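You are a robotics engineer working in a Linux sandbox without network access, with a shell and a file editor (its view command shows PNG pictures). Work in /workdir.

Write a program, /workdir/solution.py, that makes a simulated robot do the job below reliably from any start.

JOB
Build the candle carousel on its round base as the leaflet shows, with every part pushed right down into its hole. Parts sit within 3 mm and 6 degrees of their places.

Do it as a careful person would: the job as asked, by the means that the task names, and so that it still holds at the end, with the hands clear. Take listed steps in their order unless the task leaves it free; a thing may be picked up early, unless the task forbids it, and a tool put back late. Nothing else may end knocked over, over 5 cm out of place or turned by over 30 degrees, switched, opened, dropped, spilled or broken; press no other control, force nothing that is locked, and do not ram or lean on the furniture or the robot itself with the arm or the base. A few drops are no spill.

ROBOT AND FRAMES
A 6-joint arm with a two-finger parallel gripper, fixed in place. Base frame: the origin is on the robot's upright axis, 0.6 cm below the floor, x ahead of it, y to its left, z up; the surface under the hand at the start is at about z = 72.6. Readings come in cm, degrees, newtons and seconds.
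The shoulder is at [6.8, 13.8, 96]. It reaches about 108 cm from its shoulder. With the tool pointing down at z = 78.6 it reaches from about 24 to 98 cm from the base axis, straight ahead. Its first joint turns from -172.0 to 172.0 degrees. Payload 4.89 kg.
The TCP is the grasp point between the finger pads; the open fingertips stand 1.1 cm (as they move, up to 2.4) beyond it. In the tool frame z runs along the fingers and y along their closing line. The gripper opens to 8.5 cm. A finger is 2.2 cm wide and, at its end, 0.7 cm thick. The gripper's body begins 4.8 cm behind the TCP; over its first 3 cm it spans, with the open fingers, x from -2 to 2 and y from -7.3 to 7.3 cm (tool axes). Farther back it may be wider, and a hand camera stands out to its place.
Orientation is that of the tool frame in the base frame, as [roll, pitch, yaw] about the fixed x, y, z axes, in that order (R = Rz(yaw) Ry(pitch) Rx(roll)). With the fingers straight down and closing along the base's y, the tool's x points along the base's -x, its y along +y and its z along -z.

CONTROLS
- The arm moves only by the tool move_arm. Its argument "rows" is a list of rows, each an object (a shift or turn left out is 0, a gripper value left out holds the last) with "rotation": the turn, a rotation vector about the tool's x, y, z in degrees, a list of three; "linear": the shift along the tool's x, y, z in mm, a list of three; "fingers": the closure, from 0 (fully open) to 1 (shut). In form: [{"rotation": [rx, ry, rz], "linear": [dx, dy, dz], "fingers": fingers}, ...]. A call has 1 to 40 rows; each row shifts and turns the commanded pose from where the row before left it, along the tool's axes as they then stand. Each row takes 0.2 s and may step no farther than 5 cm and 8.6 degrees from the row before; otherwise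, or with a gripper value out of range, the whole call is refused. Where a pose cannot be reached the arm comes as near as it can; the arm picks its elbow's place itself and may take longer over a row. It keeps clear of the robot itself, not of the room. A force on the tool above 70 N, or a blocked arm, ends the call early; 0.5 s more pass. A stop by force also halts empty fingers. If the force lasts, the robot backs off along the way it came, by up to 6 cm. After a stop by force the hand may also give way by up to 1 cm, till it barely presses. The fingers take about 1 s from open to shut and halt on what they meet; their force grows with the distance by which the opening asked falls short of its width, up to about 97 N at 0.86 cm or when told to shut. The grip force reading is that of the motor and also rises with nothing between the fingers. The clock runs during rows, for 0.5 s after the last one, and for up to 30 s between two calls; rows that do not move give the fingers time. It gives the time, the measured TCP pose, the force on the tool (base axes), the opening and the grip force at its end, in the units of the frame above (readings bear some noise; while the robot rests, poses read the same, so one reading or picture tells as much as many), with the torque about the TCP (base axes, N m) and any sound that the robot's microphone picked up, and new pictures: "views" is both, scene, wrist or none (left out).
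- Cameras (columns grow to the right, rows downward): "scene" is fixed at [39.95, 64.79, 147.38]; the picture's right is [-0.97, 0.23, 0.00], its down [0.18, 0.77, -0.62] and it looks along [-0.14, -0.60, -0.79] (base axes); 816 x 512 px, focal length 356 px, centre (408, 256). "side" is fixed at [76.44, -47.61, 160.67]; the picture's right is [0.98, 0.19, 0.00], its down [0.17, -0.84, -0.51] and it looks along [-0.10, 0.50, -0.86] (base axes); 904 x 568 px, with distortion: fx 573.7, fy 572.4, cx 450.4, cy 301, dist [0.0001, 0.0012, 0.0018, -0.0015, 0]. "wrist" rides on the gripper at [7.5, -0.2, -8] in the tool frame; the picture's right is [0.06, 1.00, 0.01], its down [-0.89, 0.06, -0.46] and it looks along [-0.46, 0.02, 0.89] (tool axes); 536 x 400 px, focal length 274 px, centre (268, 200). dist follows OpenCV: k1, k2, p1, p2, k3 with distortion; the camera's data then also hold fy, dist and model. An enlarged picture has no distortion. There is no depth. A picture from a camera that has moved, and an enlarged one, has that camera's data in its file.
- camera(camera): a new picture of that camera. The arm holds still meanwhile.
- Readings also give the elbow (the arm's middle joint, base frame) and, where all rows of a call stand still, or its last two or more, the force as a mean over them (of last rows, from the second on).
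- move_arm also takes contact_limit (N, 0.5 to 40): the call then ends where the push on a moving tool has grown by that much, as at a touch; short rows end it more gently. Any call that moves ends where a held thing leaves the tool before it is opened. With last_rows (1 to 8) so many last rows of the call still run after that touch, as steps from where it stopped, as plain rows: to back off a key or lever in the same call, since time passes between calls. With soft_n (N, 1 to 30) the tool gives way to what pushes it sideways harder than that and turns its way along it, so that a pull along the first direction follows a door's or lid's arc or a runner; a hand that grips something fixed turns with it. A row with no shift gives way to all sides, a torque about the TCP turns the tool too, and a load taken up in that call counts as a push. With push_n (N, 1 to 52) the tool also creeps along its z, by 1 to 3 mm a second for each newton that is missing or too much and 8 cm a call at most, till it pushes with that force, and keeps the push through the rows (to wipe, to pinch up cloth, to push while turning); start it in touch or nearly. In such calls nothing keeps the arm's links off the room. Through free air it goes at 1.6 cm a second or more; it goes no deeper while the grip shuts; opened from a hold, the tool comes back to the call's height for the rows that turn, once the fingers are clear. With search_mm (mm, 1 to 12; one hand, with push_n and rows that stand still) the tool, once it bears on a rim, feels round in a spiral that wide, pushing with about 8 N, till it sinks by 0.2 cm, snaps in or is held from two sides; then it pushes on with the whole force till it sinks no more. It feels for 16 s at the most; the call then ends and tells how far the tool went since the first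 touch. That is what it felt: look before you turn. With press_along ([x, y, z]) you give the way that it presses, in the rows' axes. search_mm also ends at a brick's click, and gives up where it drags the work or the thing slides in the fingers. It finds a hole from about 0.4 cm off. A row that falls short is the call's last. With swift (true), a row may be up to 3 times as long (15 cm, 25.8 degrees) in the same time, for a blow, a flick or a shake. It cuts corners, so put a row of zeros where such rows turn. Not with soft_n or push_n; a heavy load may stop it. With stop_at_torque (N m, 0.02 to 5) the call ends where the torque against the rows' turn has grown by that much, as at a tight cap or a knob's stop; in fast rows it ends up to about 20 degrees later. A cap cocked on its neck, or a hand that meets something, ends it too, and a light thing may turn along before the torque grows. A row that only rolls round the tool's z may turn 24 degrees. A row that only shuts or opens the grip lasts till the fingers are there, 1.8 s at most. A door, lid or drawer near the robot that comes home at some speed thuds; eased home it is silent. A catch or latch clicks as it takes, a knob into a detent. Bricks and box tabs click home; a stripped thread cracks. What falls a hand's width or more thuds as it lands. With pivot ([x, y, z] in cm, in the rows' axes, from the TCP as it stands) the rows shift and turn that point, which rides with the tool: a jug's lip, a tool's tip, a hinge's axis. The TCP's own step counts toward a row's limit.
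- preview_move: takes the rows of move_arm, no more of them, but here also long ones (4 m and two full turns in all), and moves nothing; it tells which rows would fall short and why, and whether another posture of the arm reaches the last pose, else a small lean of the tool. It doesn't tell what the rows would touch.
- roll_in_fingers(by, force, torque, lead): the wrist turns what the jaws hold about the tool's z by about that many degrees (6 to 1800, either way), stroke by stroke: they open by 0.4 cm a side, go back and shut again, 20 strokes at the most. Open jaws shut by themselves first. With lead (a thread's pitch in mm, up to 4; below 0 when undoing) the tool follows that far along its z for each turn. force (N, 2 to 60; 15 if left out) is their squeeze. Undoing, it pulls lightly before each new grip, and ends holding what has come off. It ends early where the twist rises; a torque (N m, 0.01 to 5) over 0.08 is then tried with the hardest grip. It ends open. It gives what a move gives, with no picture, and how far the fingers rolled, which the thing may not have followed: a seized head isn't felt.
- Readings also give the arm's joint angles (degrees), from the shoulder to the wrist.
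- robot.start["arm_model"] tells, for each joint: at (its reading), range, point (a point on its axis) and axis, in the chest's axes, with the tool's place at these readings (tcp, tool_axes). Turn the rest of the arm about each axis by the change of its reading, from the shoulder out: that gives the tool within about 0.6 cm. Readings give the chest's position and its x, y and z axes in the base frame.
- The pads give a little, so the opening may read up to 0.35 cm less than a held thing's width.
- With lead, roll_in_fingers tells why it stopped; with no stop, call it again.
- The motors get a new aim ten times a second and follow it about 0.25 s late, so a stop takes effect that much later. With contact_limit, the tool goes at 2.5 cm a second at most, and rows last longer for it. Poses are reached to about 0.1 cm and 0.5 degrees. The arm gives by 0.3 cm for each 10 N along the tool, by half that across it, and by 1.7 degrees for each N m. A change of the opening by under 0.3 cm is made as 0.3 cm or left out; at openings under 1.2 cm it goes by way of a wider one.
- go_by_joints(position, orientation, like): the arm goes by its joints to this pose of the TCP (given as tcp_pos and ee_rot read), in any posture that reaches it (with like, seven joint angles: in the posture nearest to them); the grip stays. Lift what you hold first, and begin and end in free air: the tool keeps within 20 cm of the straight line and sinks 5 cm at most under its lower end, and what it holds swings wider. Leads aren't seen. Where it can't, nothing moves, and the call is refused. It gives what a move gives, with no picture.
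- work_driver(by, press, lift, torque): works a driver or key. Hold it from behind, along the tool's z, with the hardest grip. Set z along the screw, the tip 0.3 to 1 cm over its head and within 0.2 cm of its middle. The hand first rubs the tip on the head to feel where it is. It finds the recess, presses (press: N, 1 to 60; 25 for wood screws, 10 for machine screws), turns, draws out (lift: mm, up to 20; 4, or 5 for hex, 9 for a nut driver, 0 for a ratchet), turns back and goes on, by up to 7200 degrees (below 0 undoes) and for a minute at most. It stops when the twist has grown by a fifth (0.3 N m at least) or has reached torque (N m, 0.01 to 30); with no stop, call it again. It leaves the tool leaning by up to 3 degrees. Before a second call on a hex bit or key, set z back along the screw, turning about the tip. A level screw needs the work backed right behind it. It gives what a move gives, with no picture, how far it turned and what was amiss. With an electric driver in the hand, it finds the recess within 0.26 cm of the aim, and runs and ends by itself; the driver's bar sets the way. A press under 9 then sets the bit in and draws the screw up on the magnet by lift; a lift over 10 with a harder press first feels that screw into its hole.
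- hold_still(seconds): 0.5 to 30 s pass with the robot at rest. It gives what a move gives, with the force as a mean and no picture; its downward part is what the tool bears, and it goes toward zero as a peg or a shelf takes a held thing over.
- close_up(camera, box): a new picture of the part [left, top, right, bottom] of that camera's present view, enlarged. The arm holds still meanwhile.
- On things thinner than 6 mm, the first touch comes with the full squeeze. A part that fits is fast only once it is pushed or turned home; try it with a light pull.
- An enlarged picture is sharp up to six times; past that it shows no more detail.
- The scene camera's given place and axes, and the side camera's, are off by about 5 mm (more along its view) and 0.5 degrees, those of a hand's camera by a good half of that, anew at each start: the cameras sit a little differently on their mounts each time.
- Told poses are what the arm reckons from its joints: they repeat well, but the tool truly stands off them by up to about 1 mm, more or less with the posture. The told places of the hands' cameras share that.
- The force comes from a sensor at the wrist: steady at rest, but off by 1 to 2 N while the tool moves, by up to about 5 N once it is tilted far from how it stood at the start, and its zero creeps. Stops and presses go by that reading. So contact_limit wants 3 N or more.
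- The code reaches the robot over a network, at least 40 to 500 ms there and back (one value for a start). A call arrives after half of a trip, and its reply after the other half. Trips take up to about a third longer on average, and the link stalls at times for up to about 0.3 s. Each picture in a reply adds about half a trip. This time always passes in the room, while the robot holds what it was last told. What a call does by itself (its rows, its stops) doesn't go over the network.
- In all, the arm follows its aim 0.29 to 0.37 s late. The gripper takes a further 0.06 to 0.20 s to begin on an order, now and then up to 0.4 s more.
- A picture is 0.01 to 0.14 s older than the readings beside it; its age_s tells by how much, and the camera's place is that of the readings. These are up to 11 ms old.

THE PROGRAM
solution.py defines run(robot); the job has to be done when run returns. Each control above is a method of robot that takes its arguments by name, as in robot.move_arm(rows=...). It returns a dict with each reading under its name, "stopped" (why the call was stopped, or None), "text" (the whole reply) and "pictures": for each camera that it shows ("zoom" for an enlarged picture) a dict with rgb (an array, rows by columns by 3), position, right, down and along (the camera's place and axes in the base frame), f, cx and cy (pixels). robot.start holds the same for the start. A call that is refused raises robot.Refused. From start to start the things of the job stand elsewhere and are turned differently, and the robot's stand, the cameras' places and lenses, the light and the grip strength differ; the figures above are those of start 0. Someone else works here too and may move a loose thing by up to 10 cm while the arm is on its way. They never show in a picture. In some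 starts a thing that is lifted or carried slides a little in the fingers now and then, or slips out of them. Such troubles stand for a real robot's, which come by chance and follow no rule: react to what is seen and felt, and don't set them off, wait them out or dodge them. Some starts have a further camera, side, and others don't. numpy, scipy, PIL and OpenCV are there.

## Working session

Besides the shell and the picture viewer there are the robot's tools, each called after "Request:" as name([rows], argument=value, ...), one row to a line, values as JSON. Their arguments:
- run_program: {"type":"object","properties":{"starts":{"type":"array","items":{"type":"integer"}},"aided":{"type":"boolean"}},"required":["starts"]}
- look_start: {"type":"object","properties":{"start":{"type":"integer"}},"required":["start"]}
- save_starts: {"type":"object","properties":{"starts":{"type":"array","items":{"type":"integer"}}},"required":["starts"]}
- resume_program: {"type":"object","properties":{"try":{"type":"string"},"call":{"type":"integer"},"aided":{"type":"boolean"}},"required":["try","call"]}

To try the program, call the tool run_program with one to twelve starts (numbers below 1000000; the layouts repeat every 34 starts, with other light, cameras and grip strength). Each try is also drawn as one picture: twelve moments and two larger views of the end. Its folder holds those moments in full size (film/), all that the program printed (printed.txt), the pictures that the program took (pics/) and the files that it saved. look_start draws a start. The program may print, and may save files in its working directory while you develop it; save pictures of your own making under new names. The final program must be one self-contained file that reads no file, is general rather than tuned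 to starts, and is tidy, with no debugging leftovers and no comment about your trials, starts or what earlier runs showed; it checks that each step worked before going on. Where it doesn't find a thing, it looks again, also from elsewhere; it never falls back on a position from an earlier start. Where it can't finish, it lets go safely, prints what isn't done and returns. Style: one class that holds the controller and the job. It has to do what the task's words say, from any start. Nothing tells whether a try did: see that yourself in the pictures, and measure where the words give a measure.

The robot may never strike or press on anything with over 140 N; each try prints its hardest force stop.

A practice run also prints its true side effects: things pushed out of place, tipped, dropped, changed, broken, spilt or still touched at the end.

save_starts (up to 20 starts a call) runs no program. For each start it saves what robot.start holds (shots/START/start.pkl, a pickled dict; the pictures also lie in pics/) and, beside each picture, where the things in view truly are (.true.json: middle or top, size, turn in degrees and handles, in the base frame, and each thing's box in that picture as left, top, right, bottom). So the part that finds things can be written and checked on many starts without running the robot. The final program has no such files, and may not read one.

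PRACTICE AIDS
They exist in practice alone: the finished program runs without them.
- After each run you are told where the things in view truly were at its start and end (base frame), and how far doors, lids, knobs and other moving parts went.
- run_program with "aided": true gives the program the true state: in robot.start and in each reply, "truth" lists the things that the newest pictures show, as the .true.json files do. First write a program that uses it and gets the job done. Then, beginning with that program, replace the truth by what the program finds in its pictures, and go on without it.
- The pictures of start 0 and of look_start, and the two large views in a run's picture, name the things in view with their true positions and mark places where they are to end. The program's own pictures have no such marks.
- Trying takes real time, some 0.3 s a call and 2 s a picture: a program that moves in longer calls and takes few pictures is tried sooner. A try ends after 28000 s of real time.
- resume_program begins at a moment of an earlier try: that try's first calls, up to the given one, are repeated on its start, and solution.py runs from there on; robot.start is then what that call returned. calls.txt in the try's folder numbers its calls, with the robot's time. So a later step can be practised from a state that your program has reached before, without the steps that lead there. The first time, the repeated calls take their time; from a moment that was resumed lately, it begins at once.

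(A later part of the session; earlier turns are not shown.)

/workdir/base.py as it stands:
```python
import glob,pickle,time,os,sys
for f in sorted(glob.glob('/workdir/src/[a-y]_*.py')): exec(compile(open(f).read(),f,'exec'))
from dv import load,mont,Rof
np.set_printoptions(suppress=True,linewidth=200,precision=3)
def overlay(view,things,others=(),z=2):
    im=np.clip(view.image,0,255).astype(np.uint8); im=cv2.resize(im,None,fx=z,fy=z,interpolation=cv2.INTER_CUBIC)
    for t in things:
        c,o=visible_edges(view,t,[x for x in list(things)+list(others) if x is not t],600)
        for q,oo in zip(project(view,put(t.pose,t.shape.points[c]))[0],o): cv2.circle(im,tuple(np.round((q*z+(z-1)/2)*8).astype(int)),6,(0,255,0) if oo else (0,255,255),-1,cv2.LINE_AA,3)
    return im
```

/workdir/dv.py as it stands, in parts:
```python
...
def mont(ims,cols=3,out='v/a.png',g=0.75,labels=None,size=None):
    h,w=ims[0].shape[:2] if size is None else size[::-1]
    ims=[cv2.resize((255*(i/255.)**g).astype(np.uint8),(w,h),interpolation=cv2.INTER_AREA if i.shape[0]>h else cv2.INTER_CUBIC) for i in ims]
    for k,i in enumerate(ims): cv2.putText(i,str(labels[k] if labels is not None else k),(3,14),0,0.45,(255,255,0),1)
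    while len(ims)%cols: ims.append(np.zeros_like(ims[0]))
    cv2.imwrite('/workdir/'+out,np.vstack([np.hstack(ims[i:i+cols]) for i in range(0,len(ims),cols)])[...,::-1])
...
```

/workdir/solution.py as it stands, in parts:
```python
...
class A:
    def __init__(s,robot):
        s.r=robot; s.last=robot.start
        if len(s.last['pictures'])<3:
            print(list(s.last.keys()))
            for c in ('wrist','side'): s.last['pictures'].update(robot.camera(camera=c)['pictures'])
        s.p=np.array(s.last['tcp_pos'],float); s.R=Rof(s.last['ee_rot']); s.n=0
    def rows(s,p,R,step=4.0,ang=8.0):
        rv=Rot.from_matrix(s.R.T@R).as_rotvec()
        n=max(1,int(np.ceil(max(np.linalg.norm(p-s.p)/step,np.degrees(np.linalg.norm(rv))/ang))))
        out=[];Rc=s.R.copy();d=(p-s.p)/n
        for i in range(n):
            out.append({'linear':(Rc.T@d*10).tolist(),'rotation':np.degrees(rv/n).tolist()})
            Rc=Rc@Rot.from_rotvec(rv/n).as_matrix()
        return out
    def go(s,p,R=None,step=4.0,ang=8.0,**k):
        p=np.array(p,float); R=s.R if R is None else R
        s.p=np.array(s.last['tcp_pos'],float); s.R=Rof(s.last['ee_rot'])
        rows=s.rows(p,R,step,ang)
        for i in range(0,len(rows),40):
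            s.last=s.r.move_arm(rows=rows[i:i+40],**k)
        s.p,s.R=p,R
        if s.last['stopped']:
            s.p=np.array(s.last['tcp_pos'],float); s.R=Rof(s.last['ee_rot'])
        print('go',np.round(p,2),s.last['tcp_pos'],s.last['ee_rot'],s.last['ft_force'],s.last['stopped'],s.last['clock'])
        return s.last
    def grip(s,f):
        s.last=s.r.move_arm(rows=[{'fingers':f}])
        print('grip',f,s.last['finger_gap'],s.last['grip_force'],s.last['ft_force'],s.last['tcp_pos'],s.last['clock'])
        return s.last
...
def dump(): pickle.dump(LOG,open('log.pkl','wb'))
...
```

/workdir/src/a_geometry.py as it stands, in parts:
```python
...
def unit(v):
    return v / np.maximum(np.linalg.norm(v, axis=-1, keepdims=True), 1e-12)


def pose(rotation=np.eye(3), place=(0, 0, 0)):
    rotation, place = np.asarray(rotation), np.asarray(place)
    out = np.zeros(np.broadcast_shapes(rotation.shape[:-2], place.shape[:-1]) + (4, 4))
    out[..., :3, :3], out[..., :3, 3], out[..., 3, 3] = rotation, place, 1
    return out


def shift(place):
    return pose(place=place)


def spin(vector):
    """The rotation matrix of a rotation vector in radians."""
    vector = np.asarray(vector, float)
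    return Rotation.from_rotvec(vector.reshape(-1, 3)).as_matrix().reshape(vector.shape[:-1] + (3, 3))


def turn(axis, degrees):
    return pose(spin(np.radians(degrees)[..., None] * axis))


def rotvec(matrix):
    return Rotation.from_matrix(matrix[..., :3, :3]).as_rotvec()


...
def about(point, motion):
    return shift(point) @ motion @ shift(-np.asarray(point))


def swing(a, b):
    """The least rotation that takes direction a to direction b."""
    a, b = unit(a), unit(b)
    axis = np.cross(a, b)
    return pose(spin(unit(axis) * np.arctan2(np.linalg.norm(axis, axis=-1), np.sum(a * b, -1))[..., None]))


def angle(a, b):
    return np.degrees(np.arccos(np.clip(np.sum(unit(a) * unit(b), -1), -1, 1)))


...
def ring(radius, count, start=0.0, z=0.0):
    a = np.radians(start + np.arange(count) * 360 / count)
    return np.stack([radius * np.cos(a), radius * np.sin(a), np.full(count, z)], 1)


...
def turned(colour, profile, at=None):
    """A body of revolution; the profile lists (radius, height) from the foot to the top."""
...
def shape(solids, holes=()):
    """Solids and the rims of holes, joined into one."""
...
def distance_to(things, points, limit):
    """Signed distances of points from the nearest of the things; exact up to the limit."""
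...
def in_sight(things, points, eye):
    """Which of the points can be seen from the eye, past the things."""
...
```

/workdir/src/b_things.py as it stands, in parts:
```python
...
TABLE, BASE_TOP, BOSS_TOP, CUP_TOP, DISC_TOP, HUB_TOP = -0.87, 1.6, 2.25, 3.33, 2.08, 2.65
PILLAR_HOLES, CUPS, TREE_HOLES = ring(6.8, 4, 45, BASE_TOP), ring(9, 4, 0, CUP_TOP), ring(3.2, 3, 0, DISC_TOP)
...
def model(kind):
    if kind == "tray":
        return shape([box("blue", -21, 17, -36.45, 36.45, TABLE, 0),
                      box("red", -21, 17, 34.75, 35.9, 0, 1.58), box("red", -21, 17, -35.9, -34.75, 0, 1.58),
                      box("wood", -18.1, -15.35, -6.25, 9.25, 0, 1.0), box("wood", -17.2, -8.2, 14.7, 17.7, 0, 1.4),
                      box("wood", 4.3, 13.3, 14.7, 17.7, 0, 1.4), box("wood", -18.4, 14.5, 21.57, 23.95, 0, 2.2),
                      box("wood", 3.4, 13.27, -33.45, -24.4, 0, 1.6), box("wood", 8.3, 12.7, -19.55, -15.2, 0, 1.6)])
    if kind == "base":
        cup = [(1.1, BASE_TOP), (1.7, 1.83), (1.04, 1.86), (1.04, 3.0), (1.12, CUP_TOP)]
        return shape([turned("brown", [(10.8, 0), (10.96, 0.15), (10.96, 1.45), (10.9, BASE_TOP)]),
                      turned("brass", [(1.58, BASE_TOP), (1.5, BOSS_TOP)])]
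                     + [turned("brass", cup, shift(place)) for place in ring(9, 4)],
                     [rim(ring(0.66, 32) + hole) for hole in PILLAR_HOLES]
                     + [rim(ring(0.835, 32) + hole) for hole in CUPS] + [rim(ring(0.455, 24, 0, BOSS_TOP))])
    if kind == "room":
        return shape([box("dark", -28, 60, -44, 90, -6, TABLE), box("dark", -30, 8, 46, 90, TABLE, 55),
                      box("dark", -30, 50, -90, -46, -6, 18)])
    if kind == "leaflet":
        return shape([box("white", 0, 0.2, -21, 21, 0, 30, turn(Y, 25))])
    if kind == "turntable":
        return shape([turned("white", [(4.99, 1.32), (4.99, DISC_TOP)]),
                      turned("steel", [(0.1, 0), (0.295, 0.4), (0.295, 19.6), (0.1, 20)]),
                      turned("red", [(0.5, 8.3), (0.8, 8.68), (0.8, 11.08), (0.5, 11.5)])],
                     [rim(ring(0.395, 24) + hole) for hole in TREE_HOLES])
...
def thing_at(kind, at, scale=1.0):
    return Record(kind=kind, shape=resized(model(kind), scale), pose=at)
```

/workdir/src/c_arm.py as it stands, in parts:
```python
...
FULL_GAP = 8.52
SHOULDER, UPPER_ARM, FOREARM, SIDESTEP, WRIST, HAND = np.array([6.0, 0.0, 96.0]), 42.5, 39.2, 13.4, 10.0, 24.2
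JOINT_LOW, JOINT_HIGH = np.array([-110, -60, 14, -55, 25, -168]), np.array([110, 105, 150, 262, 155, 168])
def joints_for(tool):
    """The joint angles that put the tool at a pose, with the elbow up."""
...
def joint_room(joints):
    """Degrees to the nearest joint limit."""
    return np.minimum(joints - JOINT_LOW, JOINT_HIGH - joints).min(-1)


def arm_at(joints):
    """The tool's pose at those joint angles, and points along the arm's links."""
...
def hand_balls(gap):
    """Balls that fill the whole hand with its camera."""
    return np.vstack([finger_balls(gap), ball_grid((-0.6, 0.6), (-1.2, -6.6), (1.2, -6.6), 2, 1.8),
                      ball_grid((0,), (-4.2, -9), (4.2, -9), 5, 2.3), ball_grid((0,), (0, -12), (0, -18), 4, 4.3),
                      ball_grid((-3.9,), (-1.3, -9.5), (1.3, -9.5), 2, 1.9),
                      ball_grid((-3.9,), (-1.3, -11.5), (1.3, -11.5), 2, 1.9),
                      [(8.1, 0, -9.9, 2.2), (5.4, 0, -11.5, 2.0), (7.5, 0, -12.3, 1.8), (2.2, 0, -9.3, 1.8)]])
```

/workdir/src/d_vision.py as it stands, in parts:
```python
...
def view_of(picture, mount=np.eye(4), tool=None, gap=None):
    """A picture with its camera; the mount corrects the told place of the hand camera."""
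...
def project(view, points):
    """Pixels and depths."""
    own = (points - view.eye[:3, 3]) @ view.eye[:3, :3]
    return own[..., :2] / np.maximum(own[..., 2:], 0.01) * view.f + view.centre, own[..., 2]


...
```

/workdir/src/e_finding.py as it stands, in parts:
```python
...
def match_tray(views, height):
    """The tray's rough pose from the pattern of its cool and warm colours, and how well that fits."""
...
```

View /workdir/v/a.png

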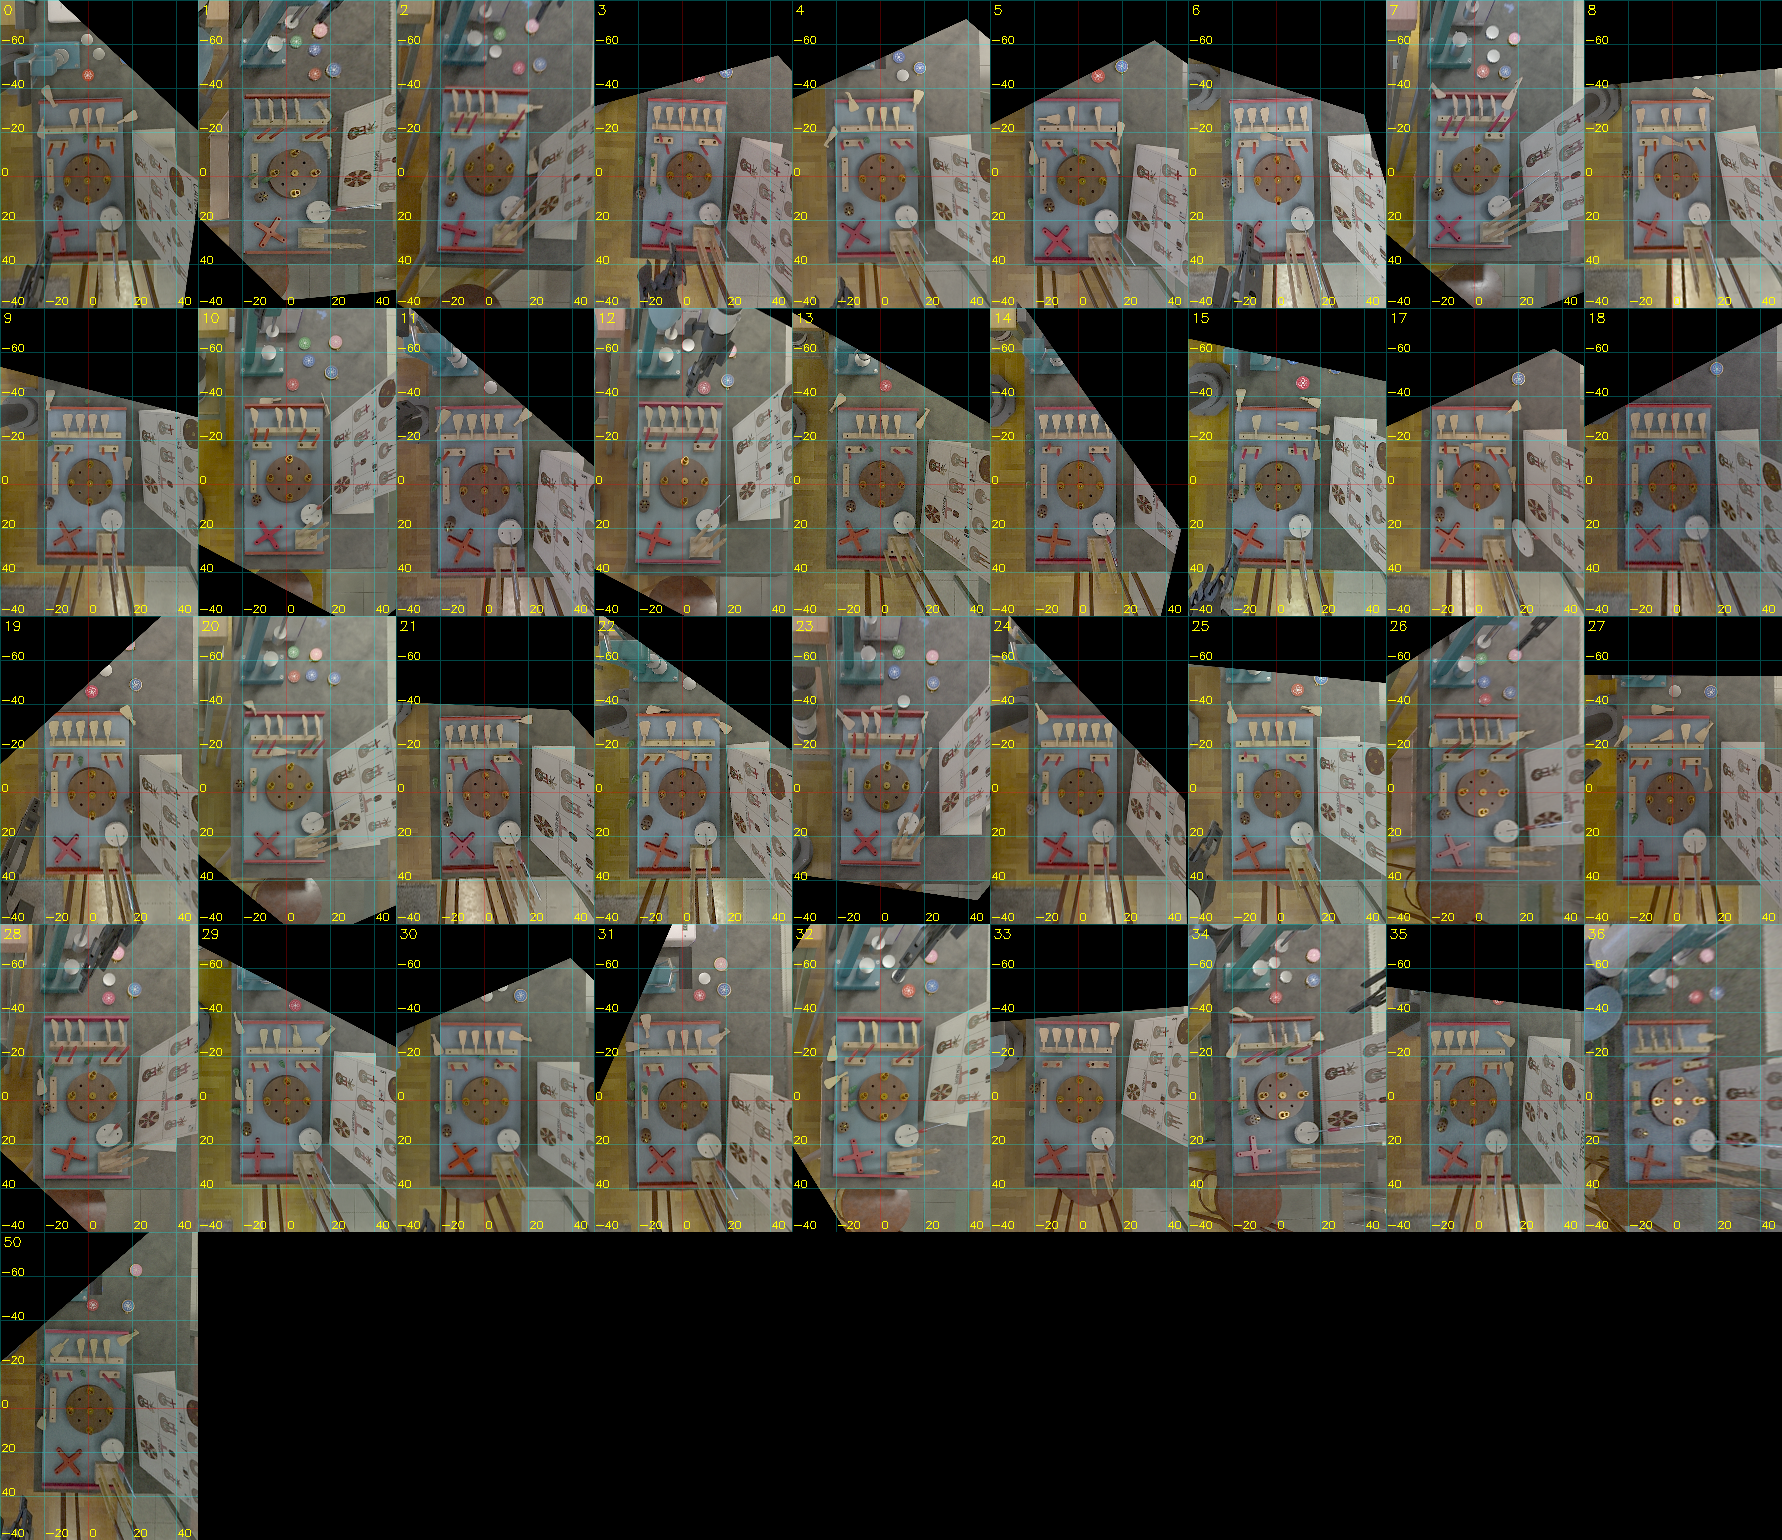

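```bash
cd /workdir && python3 - <<'E'
s=open('/workdir/src/b_things.py').read()
s=s.replace('box("dark", -30, 8, 46, 90, TABLE, 55)','box("dark", -30, 40, 49, 90, TABLE, 55)')
open('/workdir/src/b_things.py','w').write(s)
E
cat >> src/c_arm.py <<'E'


def clearance(things, tools, gap, load=None, limit=2.0):
    """How far the hand, the arm and the load's points (tool frame) stay from the things, at each tool pose.

    Whatever lies farther from the fingertips counts as somewhat larger than it is.
    """
    balls = hand_balls(round(gap, 1))
    points, radii = balls[:, :3], balls[:, 3] + np.interp(balls[:, 2], [-12, -1.5], [0.6, 0])
    if load is not None:
        points, radii = np.vstack([points, load]), np.r_[radii, np.zeros(len(load))]
    links = arm_at(joints_for(tools))[1]
    points, radii = np.concatenate([put(tools, points), links], -2), np.r_[radii, np.full(links.shape[-2], 6.5)]
    return (distance_to(things, points, radii + limit) - radii).min(-1)


def joint_line(start, end, step, degrees):
    """Tool poses along a straight line between two sets of joint angles, no farther apart than that."""
    shares = np.linspace(0, 1, 41)
    poses = arm_at(start + (end - start) * shares[:, None])[0]
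    hops = inv(poses[:-1]) @ poses[1:]
    run = np.r_[0, np.cumsum(np.maximum(np.linalg.norm(hops[:, :3, 3], axis=1) / step,
                                        np.degrees(np.linalg.norm(rotvec(hops), axis=1)) / degrees) + 1e-9)]
    shares = np.interp(np.linspace(0, run[-1], int(run[-1]) + 2)[1:], run, shares)
    return arm_at(start + (end - start) * shares[:, None])[0]


def straight_line(start, end, step, degrees=4.0):
    way, twist = end[:3, 3] - start[:3, 3], rotvec(inv(start) @ end)
    count = int(max(np.linalg.norm(way) / step, np.degrees(np.linalg.norm(twist)) / degrees)) + 1
    shares = np.arange(1, count + 1)[:, None] / count
    return shift(way * shares) @ start @ pose(spin(twist * shares))


def routes(things, start, end, gap, load):
    """Clear ways between two tool poses as lists of joint angles, low and short ones first."""
    ends = np.stack([start, end])
    first, last = joints_for(ends)
    free = clearance(things, ends, gap, load)
    chance, lowest = np.random.default_rng(0), ends[:, 2, 3].min()

    def raised(tool, level, aside=0.0):
        moved = shift(max(level - tool[2, 3], 0) * Z + aside * chance.normal(size=3) * [1, 1, 0.3]) @ tool
        joints = joints_for(moved) + aside * chance.normal(size=6) * [0, 0, 0, 1, 1, 2]
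        return np.clip(joints, JOINT_LOW + [0, 0, 10, 0, 0, 0], JOINT_HIGH)

    def clear(a, b):
        poses = joint_line(a, b, 1.2, 4)
        gone = np.linalg.norm(poses[:, None, :3, 3] - ends[:, :3, 3], axis=2)
        return np.all(clearance(things, poses, gap, load) >= np.minimum((free + 0.12 * gone).min(1), 1.8) - 0.3)

    options = [[]] + [[raised(tool, lowest + rise) for tool in ends] for rise in range(4, 44, 4)]
    options += [[raised(tool, lowest + rise, 7.0) for tool in ends] for rise in np.tile(np.linspace(5, 40, 30), 3)]
    for vias in options:
        stops = [first, *vias, last]
        if all(clear(a, b) for a, b in zip(stops, stops[1:])):
            yield stops


def rows_along(start, poses):
    """The rows of move_arm that lead from a tool pose through those that follow."""
    hops = inv(np.concatenate([start[None], poses[:-1]])) @ poses
    return [{"linear": (10 * hop[:3, 3]).tolist(), "rotation": np.degrees(rotvec(hop)).tolist()} for hop in hops]
E
cat > src/m_controller.py <<'E'


# ---------------------------------------------------------------- the controller and the job

STILL = {"linear": [0, 0, 0]}
SURFACE = 73.0
ON_TABLE = (3, 3, 3, 0, 0, 6)


class CarouselBuilder:
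    """Builds the carousel. A step that doesn't work out raises RuntimeError; the builder then looks round afresh."""

    def __init__(self, robot):
        self.robot = robot
        self.fixed, self.parts, self.held, self.palette = [], [], None, None
        self.note(robot.start)
        self.mount, self.scale = np.eye(4), 1.0
        self.camera = view_of(robot.camera(camera="wrist")["pictures"]["wrist"])
        self.lens = inv(self.tool) @ self.camera.eye

    # ------------------------------------------------------------ moving

    def note(self, reply):
        """Takes the readings from a reply, and tells why the call was stopped, if it was."""
        self.tool = pose(Rotation.from_euler("xyz", reply["ee_rot"], degrees=True).as_matrix(), reply["tcp_pos"])
        self.gap, self.force = reply["finger_gap"], np.array(reply.get("mean force", reply["ft_force"]), float)
        if self.held:
            self.held.pose = self.tool @ self.held.grip
        return reply.get("stopped")

    def send(self, rows, **options):
        for first in range(0, len(rows), 40):
            stopped = self.note(self.robot.move_arm(rows=rows[first:first + 40], **options))
            if stopped:
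                return stopped
        return None

    def slide(self, tool, step=1.5, **options):
        """Goes straight to a tool pose."""
        return self.send(rows_along(self.tool, straight_line(self.tool, tool, step)), **options)

    def fingers(self, gap):
        self.send([{"fingers": float(np.clip(1 - gap / FULL_GAP, 0, 1))}])

    def others(self, *left_out):
        return [thing for thing in self.fixed + self.parts if all(thing is not one for one in (*left_out, self.held))]

    def load(self):
        return put(self.held.grip, self.held.shape.skin) if self.held else None

    def reachable(self, poses):
        """Whether the robot itself finds the way through these tool poses within its reach."""
        poses = poses[np.unique(np.linspace(0, len(poses) - 1, 38).round().astype(int))]
        return "short" not in self.robot.preview_move(rows=rows_along(self.tool, poses))["text"]

    def travel(self, tool):
        """Goes to a tool pose by a clear way, and tells whether there was one."""
        step = 3.0 if self.held else 4.5
        for _, stops in zip(range(3), routes(self.others(), self.tool, tool, self.gap, self.load())):
            legs = [joint_line(a, b, step, 7.5) for a, b in zip(stops, stops[1:])]
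            if not self.reachable(np.concatenate(legs)):
                continue
            starts = [self.tool] + [leg[-1] for leg in legs]
            stopped = self.send([row for start, leg in zip(starts, legs) for row in rows_along(start, leg) + [STILL] * 2])
            if stopped or np.linalg.norm(self.tool[:3, 3] - tool[:3, 3]) > 1.0:
                raise RuntimeError(f"the arm didn't arrive ({stopped})")
            return True
        return False

    # ------------------------------------------------------------ looking

    def picture(self, points=None):
        """A picture of the hand camera, enlarged so that it just holds the points."""
        if points is None:
            shot = self.robot.camera(camera="wrist")["pictures"]["wrist"]
        else:
            self.camera.eye, size = self.tool @ self.lens @ self.mount, self.camera.size
            pixels = np.clip(project(self.camera, points)[0], 0, size)
            extent = size * np.clip(1.1 * (np.ptp(pixels, axis=0) / size).max() + 0.04, 0.2, 1)
            corner = np.clip((pixels.min(0) + pixels.max(0) - extent) / 2, 0, size - extent)
            shot = self.robot.close_up(camera="wrist", box=np.r_[corner, corner + extent].tolist())["pictures"]["zoom"]
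        view = view_of(shot, self.mount, self.tool, self.gap)
        if self.palette is not None:
            view.colours = colours_in(view, self.palette)
        return view

    def look(self, target, radius, side, distance, heading=None, subjects=()):
        """A picture of what lies round the target, from as near to that side and distance as the arm gets."""
        sides = put(swing(Z, side), unit(np.vstack([Z, ring(0.2, 6, 0, 1), ring(0.45, 8, 0, 1), ring(0.8, 8, 20, 1)])))
        sides = sides[sides[:, 2] > 0.15]
        marks = np.vstack([put(thing.pose, thing.shape.skin[:30]) for thing in subjects] + [target + 3 * Z]) + 0.2 * Z
        hidden = np.array([1 - in_sight(self.others(*subjects), marks, target + way * distance).mean() for way in sides])
        which, far, roll = np.array(list(product(range(len(sides)), (0.85, 1, 1.25, 1.6), range(0, 360, 24)))).T
        ways, ray = sides[which.astype(int)], unit(self.lens[:3, :3] @ [0, -0.25, 1])
        tools = shift(target + ways * distance * far[:, None]) @ swing(ray, -ways) @ turn(ray, roll) @ shift(-self.lens[:3, 3])
        joints = joints_for(tools)
        cost = (angle(ways, side) / 12 + 4 * np.abs(np.log(far)) + 6 * hidden[which.astype(int)]
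                + np.abs(joints - joints_for(self.tool)).max(1) / 100 + angle(tools[:, :3, 2], -Z) / 60)
        if heading is not None:
            cost += angle(tools[:, :3, 0], heading) / 20
        order = np.flatnonzero(joint_room(joints) > 3)
        order = order[np.argsort(cost[order])][:500]
        for tool in tools[order][clearance(self.others(), tools[order], self.gap, self.load(), 2.5) > 2.4][:30:3]:
            if self.travel(tool):
                return self.picture(target + ring(radius, 4) @ (self.tool @ self.lens)[:3, :3].T)
        raise RuntimeError("the camera can't be brought to a place to look from")

    def on_tray(self, point):
        return put(self.tray.pose, np.asarray(point, float) * self.scale)

    def side(self, azimuth, lean):
        """The direction that leans by so many degrees from the upright, toward that azimuth of the tray."""
        return (self.tray.pose @ turn(Z, azimuth) @ turn(Y, lean))[:3, 2]

    def set_tray(self, at):
        self.tray, self.base, room = (thing_at(kind, at, self.scale) for kind in ("tray", "base", "room"))
        self.fixed[:3] = self.tray, self.base, room

    def find_tray(self):
        """Finds the tray from the fixed cameras and from high above it."""
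        views = [view_of(shot) for name, shot in self.robot.start["pictures"].items() if name != "wrist"]
        self.slide(shift(max(SURFACE + 40 - self.tool[2, 3], 0) * Z) @ self.tool, 4.0)
        self.fingers(3.0)
        own, home = [self.picture()], self.tool
        for aside in (0, -15, 15, -30):
            if aside:
                self.slide(about(SHOULDER, turn(Z, aside)) @ home, 4.0)
                own.append(self.picture())
            score, at = match_tray(views + own, SURFACE)
            if score < 0.2:
                continue
            self.set_tray(at)
            self.fixed[3:] = [thing_at("leaflet", at @ shift([19, y, 0]), 1.1) for y in (-12, 12)]
            own += [self.look(self.on_tray([-3, y, 0]), 26, self.side(180, 12), 46) for y in (-8, 8)]
            fit(self.tray, own[-2:], [], 3.0, ON_TABLE)
            self.base.pose = self.tray.pose
            if fit(self.base, own[-2:], [], 1.5, ON_TABLE).support > 0.35:
                return self.set_tray(self.base.pose)
        raise RuntimeError("the tray isn't to be found")

    def look_round(self):
        """Pictures that show every spot on and round the tray from several sides."""
        stations = [(-10, -24, 200), (-8, -26, 300), (12, -24, 250), (12, -22, 110), (-10, -20, 60), (-12, 0, 330),
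                    (-12, 2, 150), (14, -2, 240), (14, 4, 100), (12, 26, 290), (12, 28, 160), (10, 26, 60),
                    (-10, 28, 330), (-10, 26, 110), (-10, 26, 220)]
        return [self.look(self.on_tray([x, y, 0]), 17, self.side(azimuth, 27), 38) for x, y, azimuth in stations]

    def calibrate(self):
        """Fits the hand camera's mount, and the base's place and size, to pictures of the bare base."""
        views = [self.look(self.on_tray(BASE_TOP * Z), 10.5, self.side(azimuth, lean), distance, self.side(heading, 90))
                 for azimuth, lean, distance, heading in [(180, 35, 24, 180), (270, 30, 22, 270), (0, 10, 27, 340),
                                                          (270, 5, 21, 180), (90, 35, 22, 90), (200, 15, 36, 70)]]
        for reach in (1.5, 0.3):
            result = fit(self.base, views, [], reach, ON_TABLE, calibrate=True)
            self.mount, self.scale = self.mount @ result.mount, self.scale * result.growth
            self.set_tray(self.base.pose)
            for view in views:
                view.eye = view.eye @ result.mount
        if result.support < 0.55:
            raise RuntimeError("the base doesn't look as it should")
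        return views
E
cat > dev_survey.py <<'E'


def run(robot):
    import pickle, time
    LOG=[]
    _cu=robot.close_up
    class R:
        def __getattr__(s,n):
            f=getattr(robot,n)
            if n=='preview_move':
                def g(**k):
                    r=f(**k)
                    if 'every row' not in r['text']: print('PREVIEW',r['text'][:300])
                    return r
                return g
            if n=='close_up':
                def g(**k):
                    r=f(**k); LOG.append(dict(pic=r['pictures']['zoom'],tool=b.tool,gap=b.gap,truth=r.get('truth'))); return r
                return g
            return f
    b=CarouselBuilder(R()); t=time.process_time()
    try:
        b.find_tray(); print('tray',b.tray.pose[:3,3],time.process_time()-t)
        b.calibrate(); print('cal',b.tray.pose[:3,3],b.scale,b.mount[:3,3],rotvec(b.mount),time.process_time()-t)
        b.look_round(); print(time.process_time()-t)
    finally:
        pickle.dump(dict(log=LOG,mount=b.mount,scale=b.scale,tray=b.tray.pose,lens=b.lens),open('log.pkl','wb'))
E
cat src/[a-y]_*.py dev_survey.py > solution.py; python3 -c "import solution"
```

```text
(no output)
```

Request:
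run_program(starts=[0], aided=true)

```text
start 0: the program ran to its end; ended at 81 s after 73 calls; force stops 0; side effects: none; picture: runs/011_start0/film.png
truly, at the start (base frame, cm): carousel turntable middle [87.0, -4.5, 83.5], turned -84.0 degrees; small turned tree middle [57.7, -10.7, 76.4], turned -114.0 degrees; small turned tree middle [51.7, -7.5, 75.5], turned -85.0 degrees; small turned tree middle [59.4, 20.5, 76.4], turned 138.0 degrees; turned pillar middle [87.1, -14.4, 81.5], turned -59.0 degrees; turned pillar middle [92.3, -11.3, 81.5], turned 90.0 degrees; turned pillar middle [89.9, -19.0, 81.5], turned -59.0 degrees; turned pillar middle [95.1, -15.8, 81.5], turned 125.0 degrees; carousel cross middle [72.3, -22.8, 73.9], turned 36.0 degrees; thin candle middle [48.7, 10.1, 77.3], turned 103.0 degrees; thin candle middle [53.2, 12.9, 77.3], turned -16.0 degrees; thin candle middle [64.7, 22.5, 77.3], turned 4.0 degrees; thin candle middle [70.9, 23.7, 77.3], turned 76.0 degrees; vane hub middle [63.9, -10.9, 75.5], turned 132.0 degrees; wooden vane middle [41.2, 14.1, 74.2], turned -69.0 degrees; wooden vane middle [37.4, 27.9, 74.5], turned 159.0 degrees
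truly, at the end (base frame, cm): carousel turntable middle [87.0, -4.5, 83.5], turned -84.0 degrees; small turned tree middle [57.7, -10.7, 76.4], turned -114.0 degrees; small turned tree middle [51.7, -7.5, 75.5], turned -85.0 degrees; small turned tree middle [59.4, 20.5, 76.4], turned 138.0 degrees; turned pillar middle [87.1, -14.4, 81.5], turned -59.0 degrees; turned pillar middle [92.3, -11.3, 81.5], turned 90.0 degrees; turned pillar middle [89.9, -19.0, 81.5], turned -59.0 degrees; turned pillar middle [95.1, -15.8, 81.5], turned 125.0 degrees; carousel cross middle [72.3, -22.8, 73.9], turned 36.0 degrees; thin candle middle [48.7, 10.1, 77.3], turned 103.0 degrees; thin candle middle [53.2, 12.9, 77.3], turned -16.0 degrees; thin candle middle [64.7, 22.5, 77.3], turned 4.0 degrees; thin candle middle [70.9, 23.7, 77.3], turned 76.0 degrees; vane hub middle [63.9, -10.9, 75.5], turned 132.0 degrees; wooden vane middle [41.2, 14.1, 74.2], turned -69.0 degrees; wooden vane middle [37.4, 27.9, 74.5], turned 159.0 degrees
tray [70.07476904  4.2716031  72.01799682] 1.1276544290000001
cal [69.65796462  4.66290425 73.43415095] 0.9717494706152437 [ 0.10169172  0.25771919 -0.50486769] [-0.00016428  0.01154281 -0.00761433] 2.014515193
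3.6677852570000002
```

```bash
cd /workdir && cat >> base.py <<'E'
def survey(run):
    D=load(run); vs=[view_of(a['pic'],D['mount'],a['tool'],a['gap']) for a in D['log']]
    fx=[thing_at(k,D['tray'],D['scale']) for k in ('tray','base')]
    return D,vs,fx
E
cat > q5.py <<'E'
from base import *
D,vs,fx=survey('011_start0')
for v in vs[:9]:
    t=thing_at('base',D['tray'],D['scale']); r=fit(t,[v],[],.3,(1,1,1,0,0,3)); print(r.support.round(2),(inv(D['tray'])@t.pose)[:3,3],np.degrees(rotvec(inv(D['tray'])@t.pose)),joints_for(v.tool).round(0))
mont([overlay(v,fx) for v in vs],6,size=(300,224))
E
python3 q5.py
```

```text
0.75 [0.005 0.111 0.049] [0.    0.    0.061] [-19.  21.  71.  89.  89. -35.]
0.75 [ 0.119  0.049 -0.027] [0.   0.   0.06] [ -7.   9.  86.  92.  89. -23.]
0.8 [-0.028  0.004  0.019] [0.    0.    0.028] [-18.  20. 114. 147.  73. -40.]
0.8 [-0.009  0.011 -0.003] [0.   0.   0.02] [ -13.   36.   82.  103.   80. -122.]
0.81 [ 0.017  0.001 -0.014] [ 0.    0.   -0.01] [   1.   25.   96.  124.  103. -145.]
0.83 [ 0.    -0.003 -0.   ] [ 0.     0.    -0.005] [ -3.  42.  74. 103.  95. -44.]
0.81 [ 0.004 -0.011 -0.002] [0.    0.    0.063] [  0.  26. 107. 145. 108.  62.]
0.82 [ 0.003 -0.002 -0.001] [ 0.     0.    -0.021] [-28.  19.  92. 104.  66.  40.]
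0.79 [-0.291 -0.034  0.209] [0.    0.    0.104] [-52.  38.  66.  83.  59.  18.]
```

View /workdir/v/a.png

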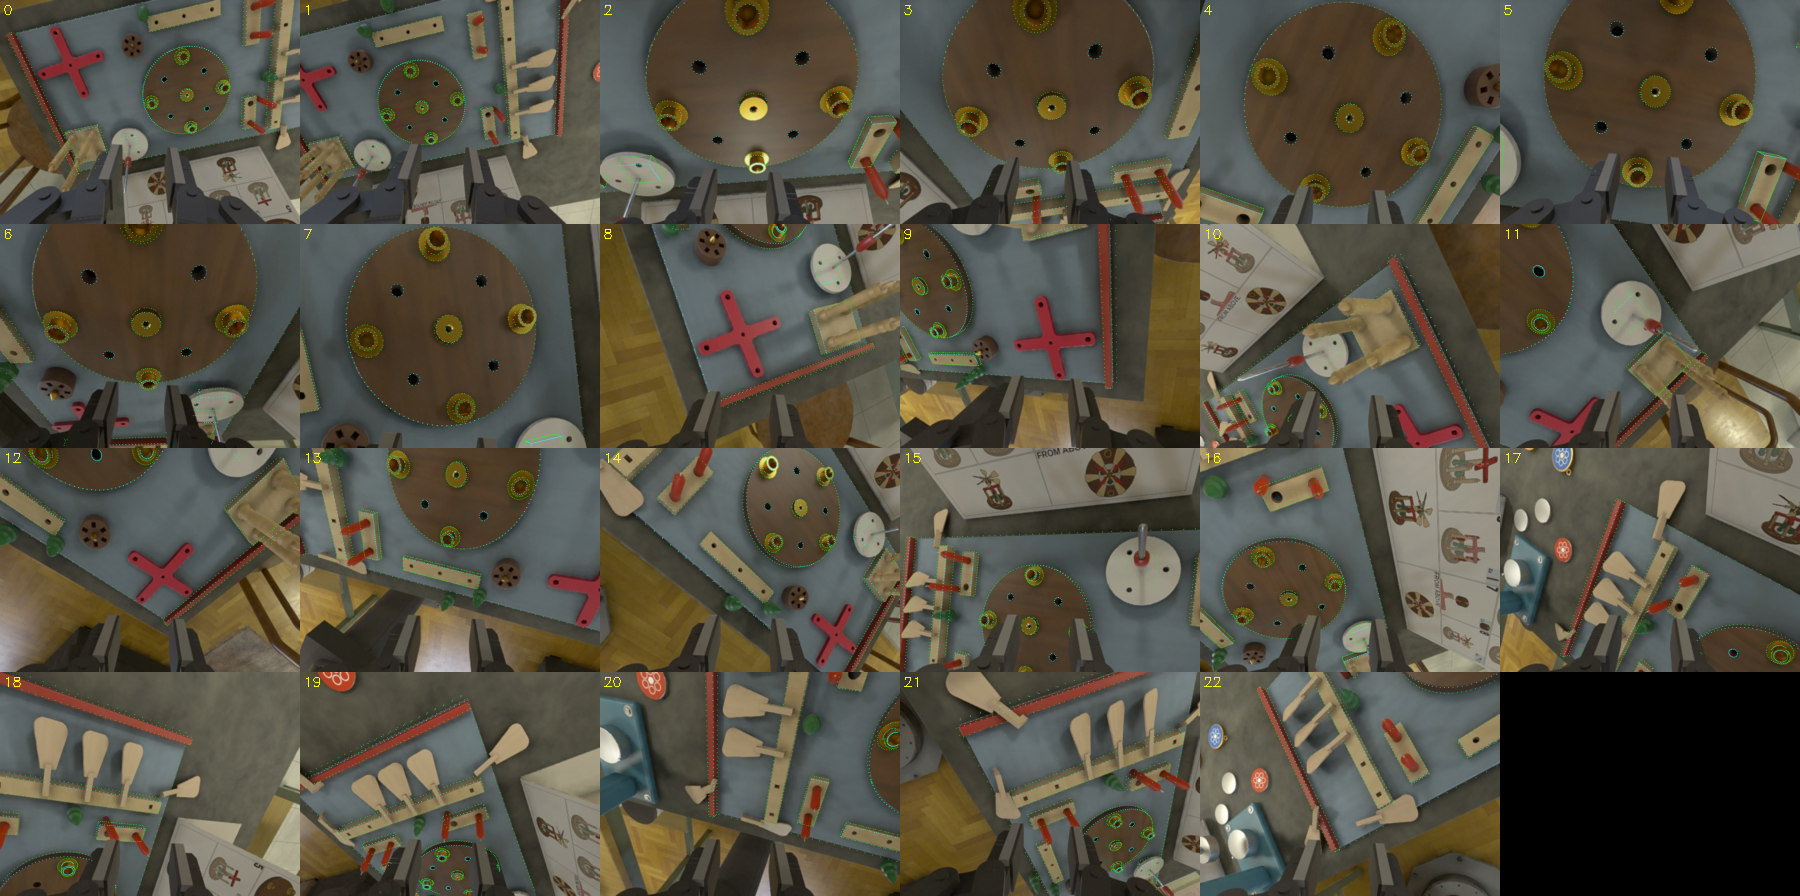

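```bash
cd /workdir && python3 - <<'E'
s=open('/workdir/src/b_things.py').read()
a=s.index('    if kind == "tray"'); b=s.index('    if kind == "room"')
s=s[:a]+'''    if kind == "tray":
        cup = [(1.1, BASE_TOP), (1.7, 1.83), (1.04, 1.86), (1.04, 3.0), (1.12, CUP_TOP)]
        return shape([box("blue", -21, 17, -36.45, 36.45, TABLE, 0),
                      box("red", -21, 17, 34.75, 35.9, 0, 1.58), box("red", -21, 17, -35.9, -34.75, 0, 1.58),
                      box("wood", -18.1, -15.35, -6.25, 9.25, 0, 1.0), box("wood", -17.2, -8.2, 14.7, 17.7, 0, 1.4),
                      box("wood", 4.3, 13.3, 14.7, 17.7, 0, 1.4), box("wood", -18.4, 14.5, 21.57, 23.95, 0, 2.2),
                      box("wood", 3.4, 13.27, -33.45, -24.4, 0, 1.6), box("wood", 8.3, 12.7, -19.55, -15.2, 0, 1.6),
                      turned("brown", [(10.8, 0), (10.96, 0.15), (10.96, 1.45), (10.9, BASE_TOP)]),
                      turned("brass", [(1.58, BASE_TOP), (1.5, BOSS_TOP)])]
                     + [turned("brass", cup, shift(place)) for place in ring(9, 4)],
                     [rim(ring(0.66, 32) + hole) for hole in PILLAR_HOLES]
                     + [rim(ring(0.835, 32) + hole) for hole in CUPS] + [rim(ring(0.455, 24, 0, BOSS_TOP))])
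    if kind == "unseen":
        return shape([box("dark", -25, 26, -40, 42, 0, 20.5)])
'''+s[b:]
open('/workdir/src/b_things.py','w').write(s)
E
sed -i "s/for k in ('tray','base')/for k in ('tray',)/" base.py
cat > q5.py <<'E'
from base import *
D,vs,fx=survey('011_start0')
M=D['mount']; t=fx[0]; k=D['scale']
for it in range(2):
    r=fit(t,vs,[],.4,ON_TABLE,calibrate=True); M=M@r.mount; k*=r.growth; t=thing_at('tray',t.pose,k)
    for v in vs: v.eye=v.eye@r.mount
    print(r.support,k,M[:3,3],rotvec(M)*1000,t.pose[:3,3])
for v in vs:
    u=thing_at('tray',t.pose,k); r=fit(u,[v],[],.3,(1,1,1,3,3,3)); E=u.pose@inv(t.pose); c=put(v.eye,30*Z); print(r.support.round(2),put(E,c)-c,np.degrees(rotvec(E)),joints_for(v.tool).round(0))
E
python3 q5.py
```

```text
0.7098376824756322 0.9684316935681277 [ 0.189  0.274 -0.425] [ 1.284  7.161 -3.351] [69.644  4.665 73.443]
0.7045472260752091 0.968478464299628 [ 0.188  0.279 -0.427] [ 1.358  7.196 -3.37 ] [69.644  4.664 73.447]
0.72 [0.009 0.019 0.054] [-0.048  0.078  0.073] [-19.  21.  71.  89.  89. -35.]
0.71 [0.017 0.008 0.017] [-0.058  0.087  0.069] [ -7.   9.  86.  92.  89. -23.]
0.72 [-0.023 -0.005 -0.001] [-0.056  0.135  0.006] [-18.  20. 114. 147.  73. -40.]
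0.72 [-0.033 -0.021 -0.008] [-0.14   0.111  0.05 ] [ -13.   36.   82.  103.   80. -122.]
0.79 [0.035 0.014 0.007] [ 0.002  0.011 -0.029] [   1.   25.   96.  124.  103. -145.]
0.78 [ 0.016  0.018 -0.01 ] [ 0.061 -0.069  0.037] [ -3.  42.  74. 103.  95. -44.]
0.64 [ 0.04  -0.022 -0.014] [-0.075  0.004 -0.004] [  0.  26. 107. 145. 108.  62.]
0.77 [0.019 0.006 0.038] [-0.104  0.345  0.037] [-28.  19.  92. 104.  66.  40.]
0.57 [0.033 0.018 0.116] [-0.288  0.204  0.091] [-52.  38.  66.  83.  59.  18.]
0.71 [-0.032  0.009 -0.087] [0.09  0.01  0.011] [-33.  62.  21.  64.  81. 127.]
0.64 [-0.083  0.02  -0.187] [0.171 0.084 0.011] [-31.  58.  26.  77.  63. 152.]
0.64 [-0.025  0.027 -0.057] [-0.273 -0.138 -0.11 ] [-15.  24.  91. 140.  87.  87.]
0.72 [ 0.    -0.025  0.003] [-0.011 -0.213  0.128] [-15.  18.  92. 119. 102.  93.]
0.75 [ 0.007 -0.05  -0.034] [ 0.115  0.05  -0.007] [-17.  29.  70.  81.  88. 127.]
0.65 [-0.018  0.016  0.011] [-0.047 -0.026 -0.007] [-51. -29. 144. 125.  57.  59.]
0.68 [-0.015 -0.015 -0.053] [0.07  0.147 0.02 ] [-26.  31.  79. 105.  55. 124.]
0.71 [ 0.091  0.015 -0.132] [-0.069  0.222 -0.016] [  9.  21.  90. 126.  99.  87.]
0.75 [-0.015 -0.046 -0.03 ] [0.169 0.07  0.048] [ -4.  34.  69.  87.  63. 120.]
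0.75 [-0.037 -0.015  0.024] [0.115 0.041 0.059] [  9.   3. 116. 138.  78.  57.]
0.66 [-0.009 -0.058 -0.081] [-0.082 -0.176  0.007] [ 27.  34.  63.  91. 102. 114.]
0.69 [-0.01   0.01  -0.016] [ 0.013 -0.295 -0.03 ] [  3.  14.  91.  89.  82. 147.]
0.67 [0.076 0.058 0.031] [-0.085  0.061 -0.093] [ 19. -12. 136. 140.  99.  96.]
0.77 [ 0.077 -0.014  0.083] [0.342 0.323 0.038] [-36. -42. 146. 108.  57. 151.]
```

```bash
cd /workdir && python3 - <<'E'
s=open('/workdir/src/m_controller.py').read()
a=s.index('    def set_tray'); 
s=s[:a]+'''    def set_tray(self, at):
        self.tray = thing_at("tray", at, self.scale)
        self.fixed[:2] = self.tray, thing_at("room", at, self.scale)

    def find_tray(self):
        """Finds the tray from the fixed cameras and from high above it, and gives the pictures of it."""
        views = [view_of(shot) for name, shot in self.robot.start["pictures"].items() if name != "wrist"]
        self.slide(shift(max(SURFACE + 40 - self.tool[2, 3], 0) * Z) @ self.tool, 4.0)
        self.fingers(3.0)
        home = self.tool
        for aside in (0, -15, 15, -30):
            self.slide(about(SHOULDER, turn(Z, aside)) @ home, 4.0)
            views.append(self.picture())
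            score, at = match_tray(views, SURFACE)
            if score < 0.2:
                continue
            self.set_tray(at)
            self.fixed[2:] = [thing_at("unseen", at)] + [thing_at("leaflet", at @ shift([19, y, 0]), 1.1) for y in (-12, 12)]
            close = [self.look(self.on_tray([-3, y, 0]), 26, self.side(180, 12), 46) for y in (-8, 8)]
            fit(self.tray, close, [], 3.5, ON_TABLE)
            if fit(self.tray, close, [], 1.5, ON_TABLE, calibrate=True).support > 0.4:
                self.set_tray(self.tray.pose)
                return close
        raise RuntimeError("the tray isn't to be found")

    def look_round(self):
        """Pictures that show every spot on and round the tray from several sides."""
        stations = [(-12, -24, 200), (-10, -26, 300), (12, -24, 220), (14, -22, 110), (-12, -16, 60), (-14, 0, 330),
                    (-12, 2, 170), (14, -2, 240), (14, 4, 100), (14, 28, 290), (14, 28, 170), (10, 28, 60),
                    (-12, 28, 330), (-12, 26, 110), (-10, 30, 230)]
        return [self.look(self.on_tray([x, y, 0]), 18, self.side(azimuth, 27), 40) for x, y, azimuth in stations]

    def calibrate(self, views):
        """Fits the hand camera's mount, and the tray's place and size, to the views and to some of the bare base."""
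        views = views + [self.look(self.on_tray(BASE_TOP * Z), 10.5, self.side(azimuth, 25), 34, self.side(heading, 90))
                         for azimuth, heading in [(90, 70), (180, 180), (270, 270), (0, 340)]]
        for reach in (1.5, 0.4, 0.2):
            result = fit(self.tray, views, [], reach, ON_TABLE, calibrate=True)
            self.mount, self.scale = self.mount @ result.mount, self.scale * result.growth
            self.set_tray(self.tray.pose)
            for view in views:
                view.eye = view.eye @ result.mount
        if result.support < 0.45:
            raise RuntimeError("the tray doesn't look as it should")
'''
open('/workdir/src/m_controller.py','w').write(s)
s=open('/workdir/dev_survey.py').read()
a=s.index("        b.find_tray()"); b=s.index("    finally")
s=s[:a]+"        b.calibrate(b.find_tray()+b.look_round()); print('cal',b.tray.pose[:3,3].round(2),round(b.scale,4),b.mount[:3,3].round(2),time.process_time()-t)\n"+s[b:]
open('/workdir/dev_survey.py','w').write(s)
E
cat src/[a-y]_*.py dev_survey.py > solution.py; python3 -c "import solution"
```

```text
(no output)
```

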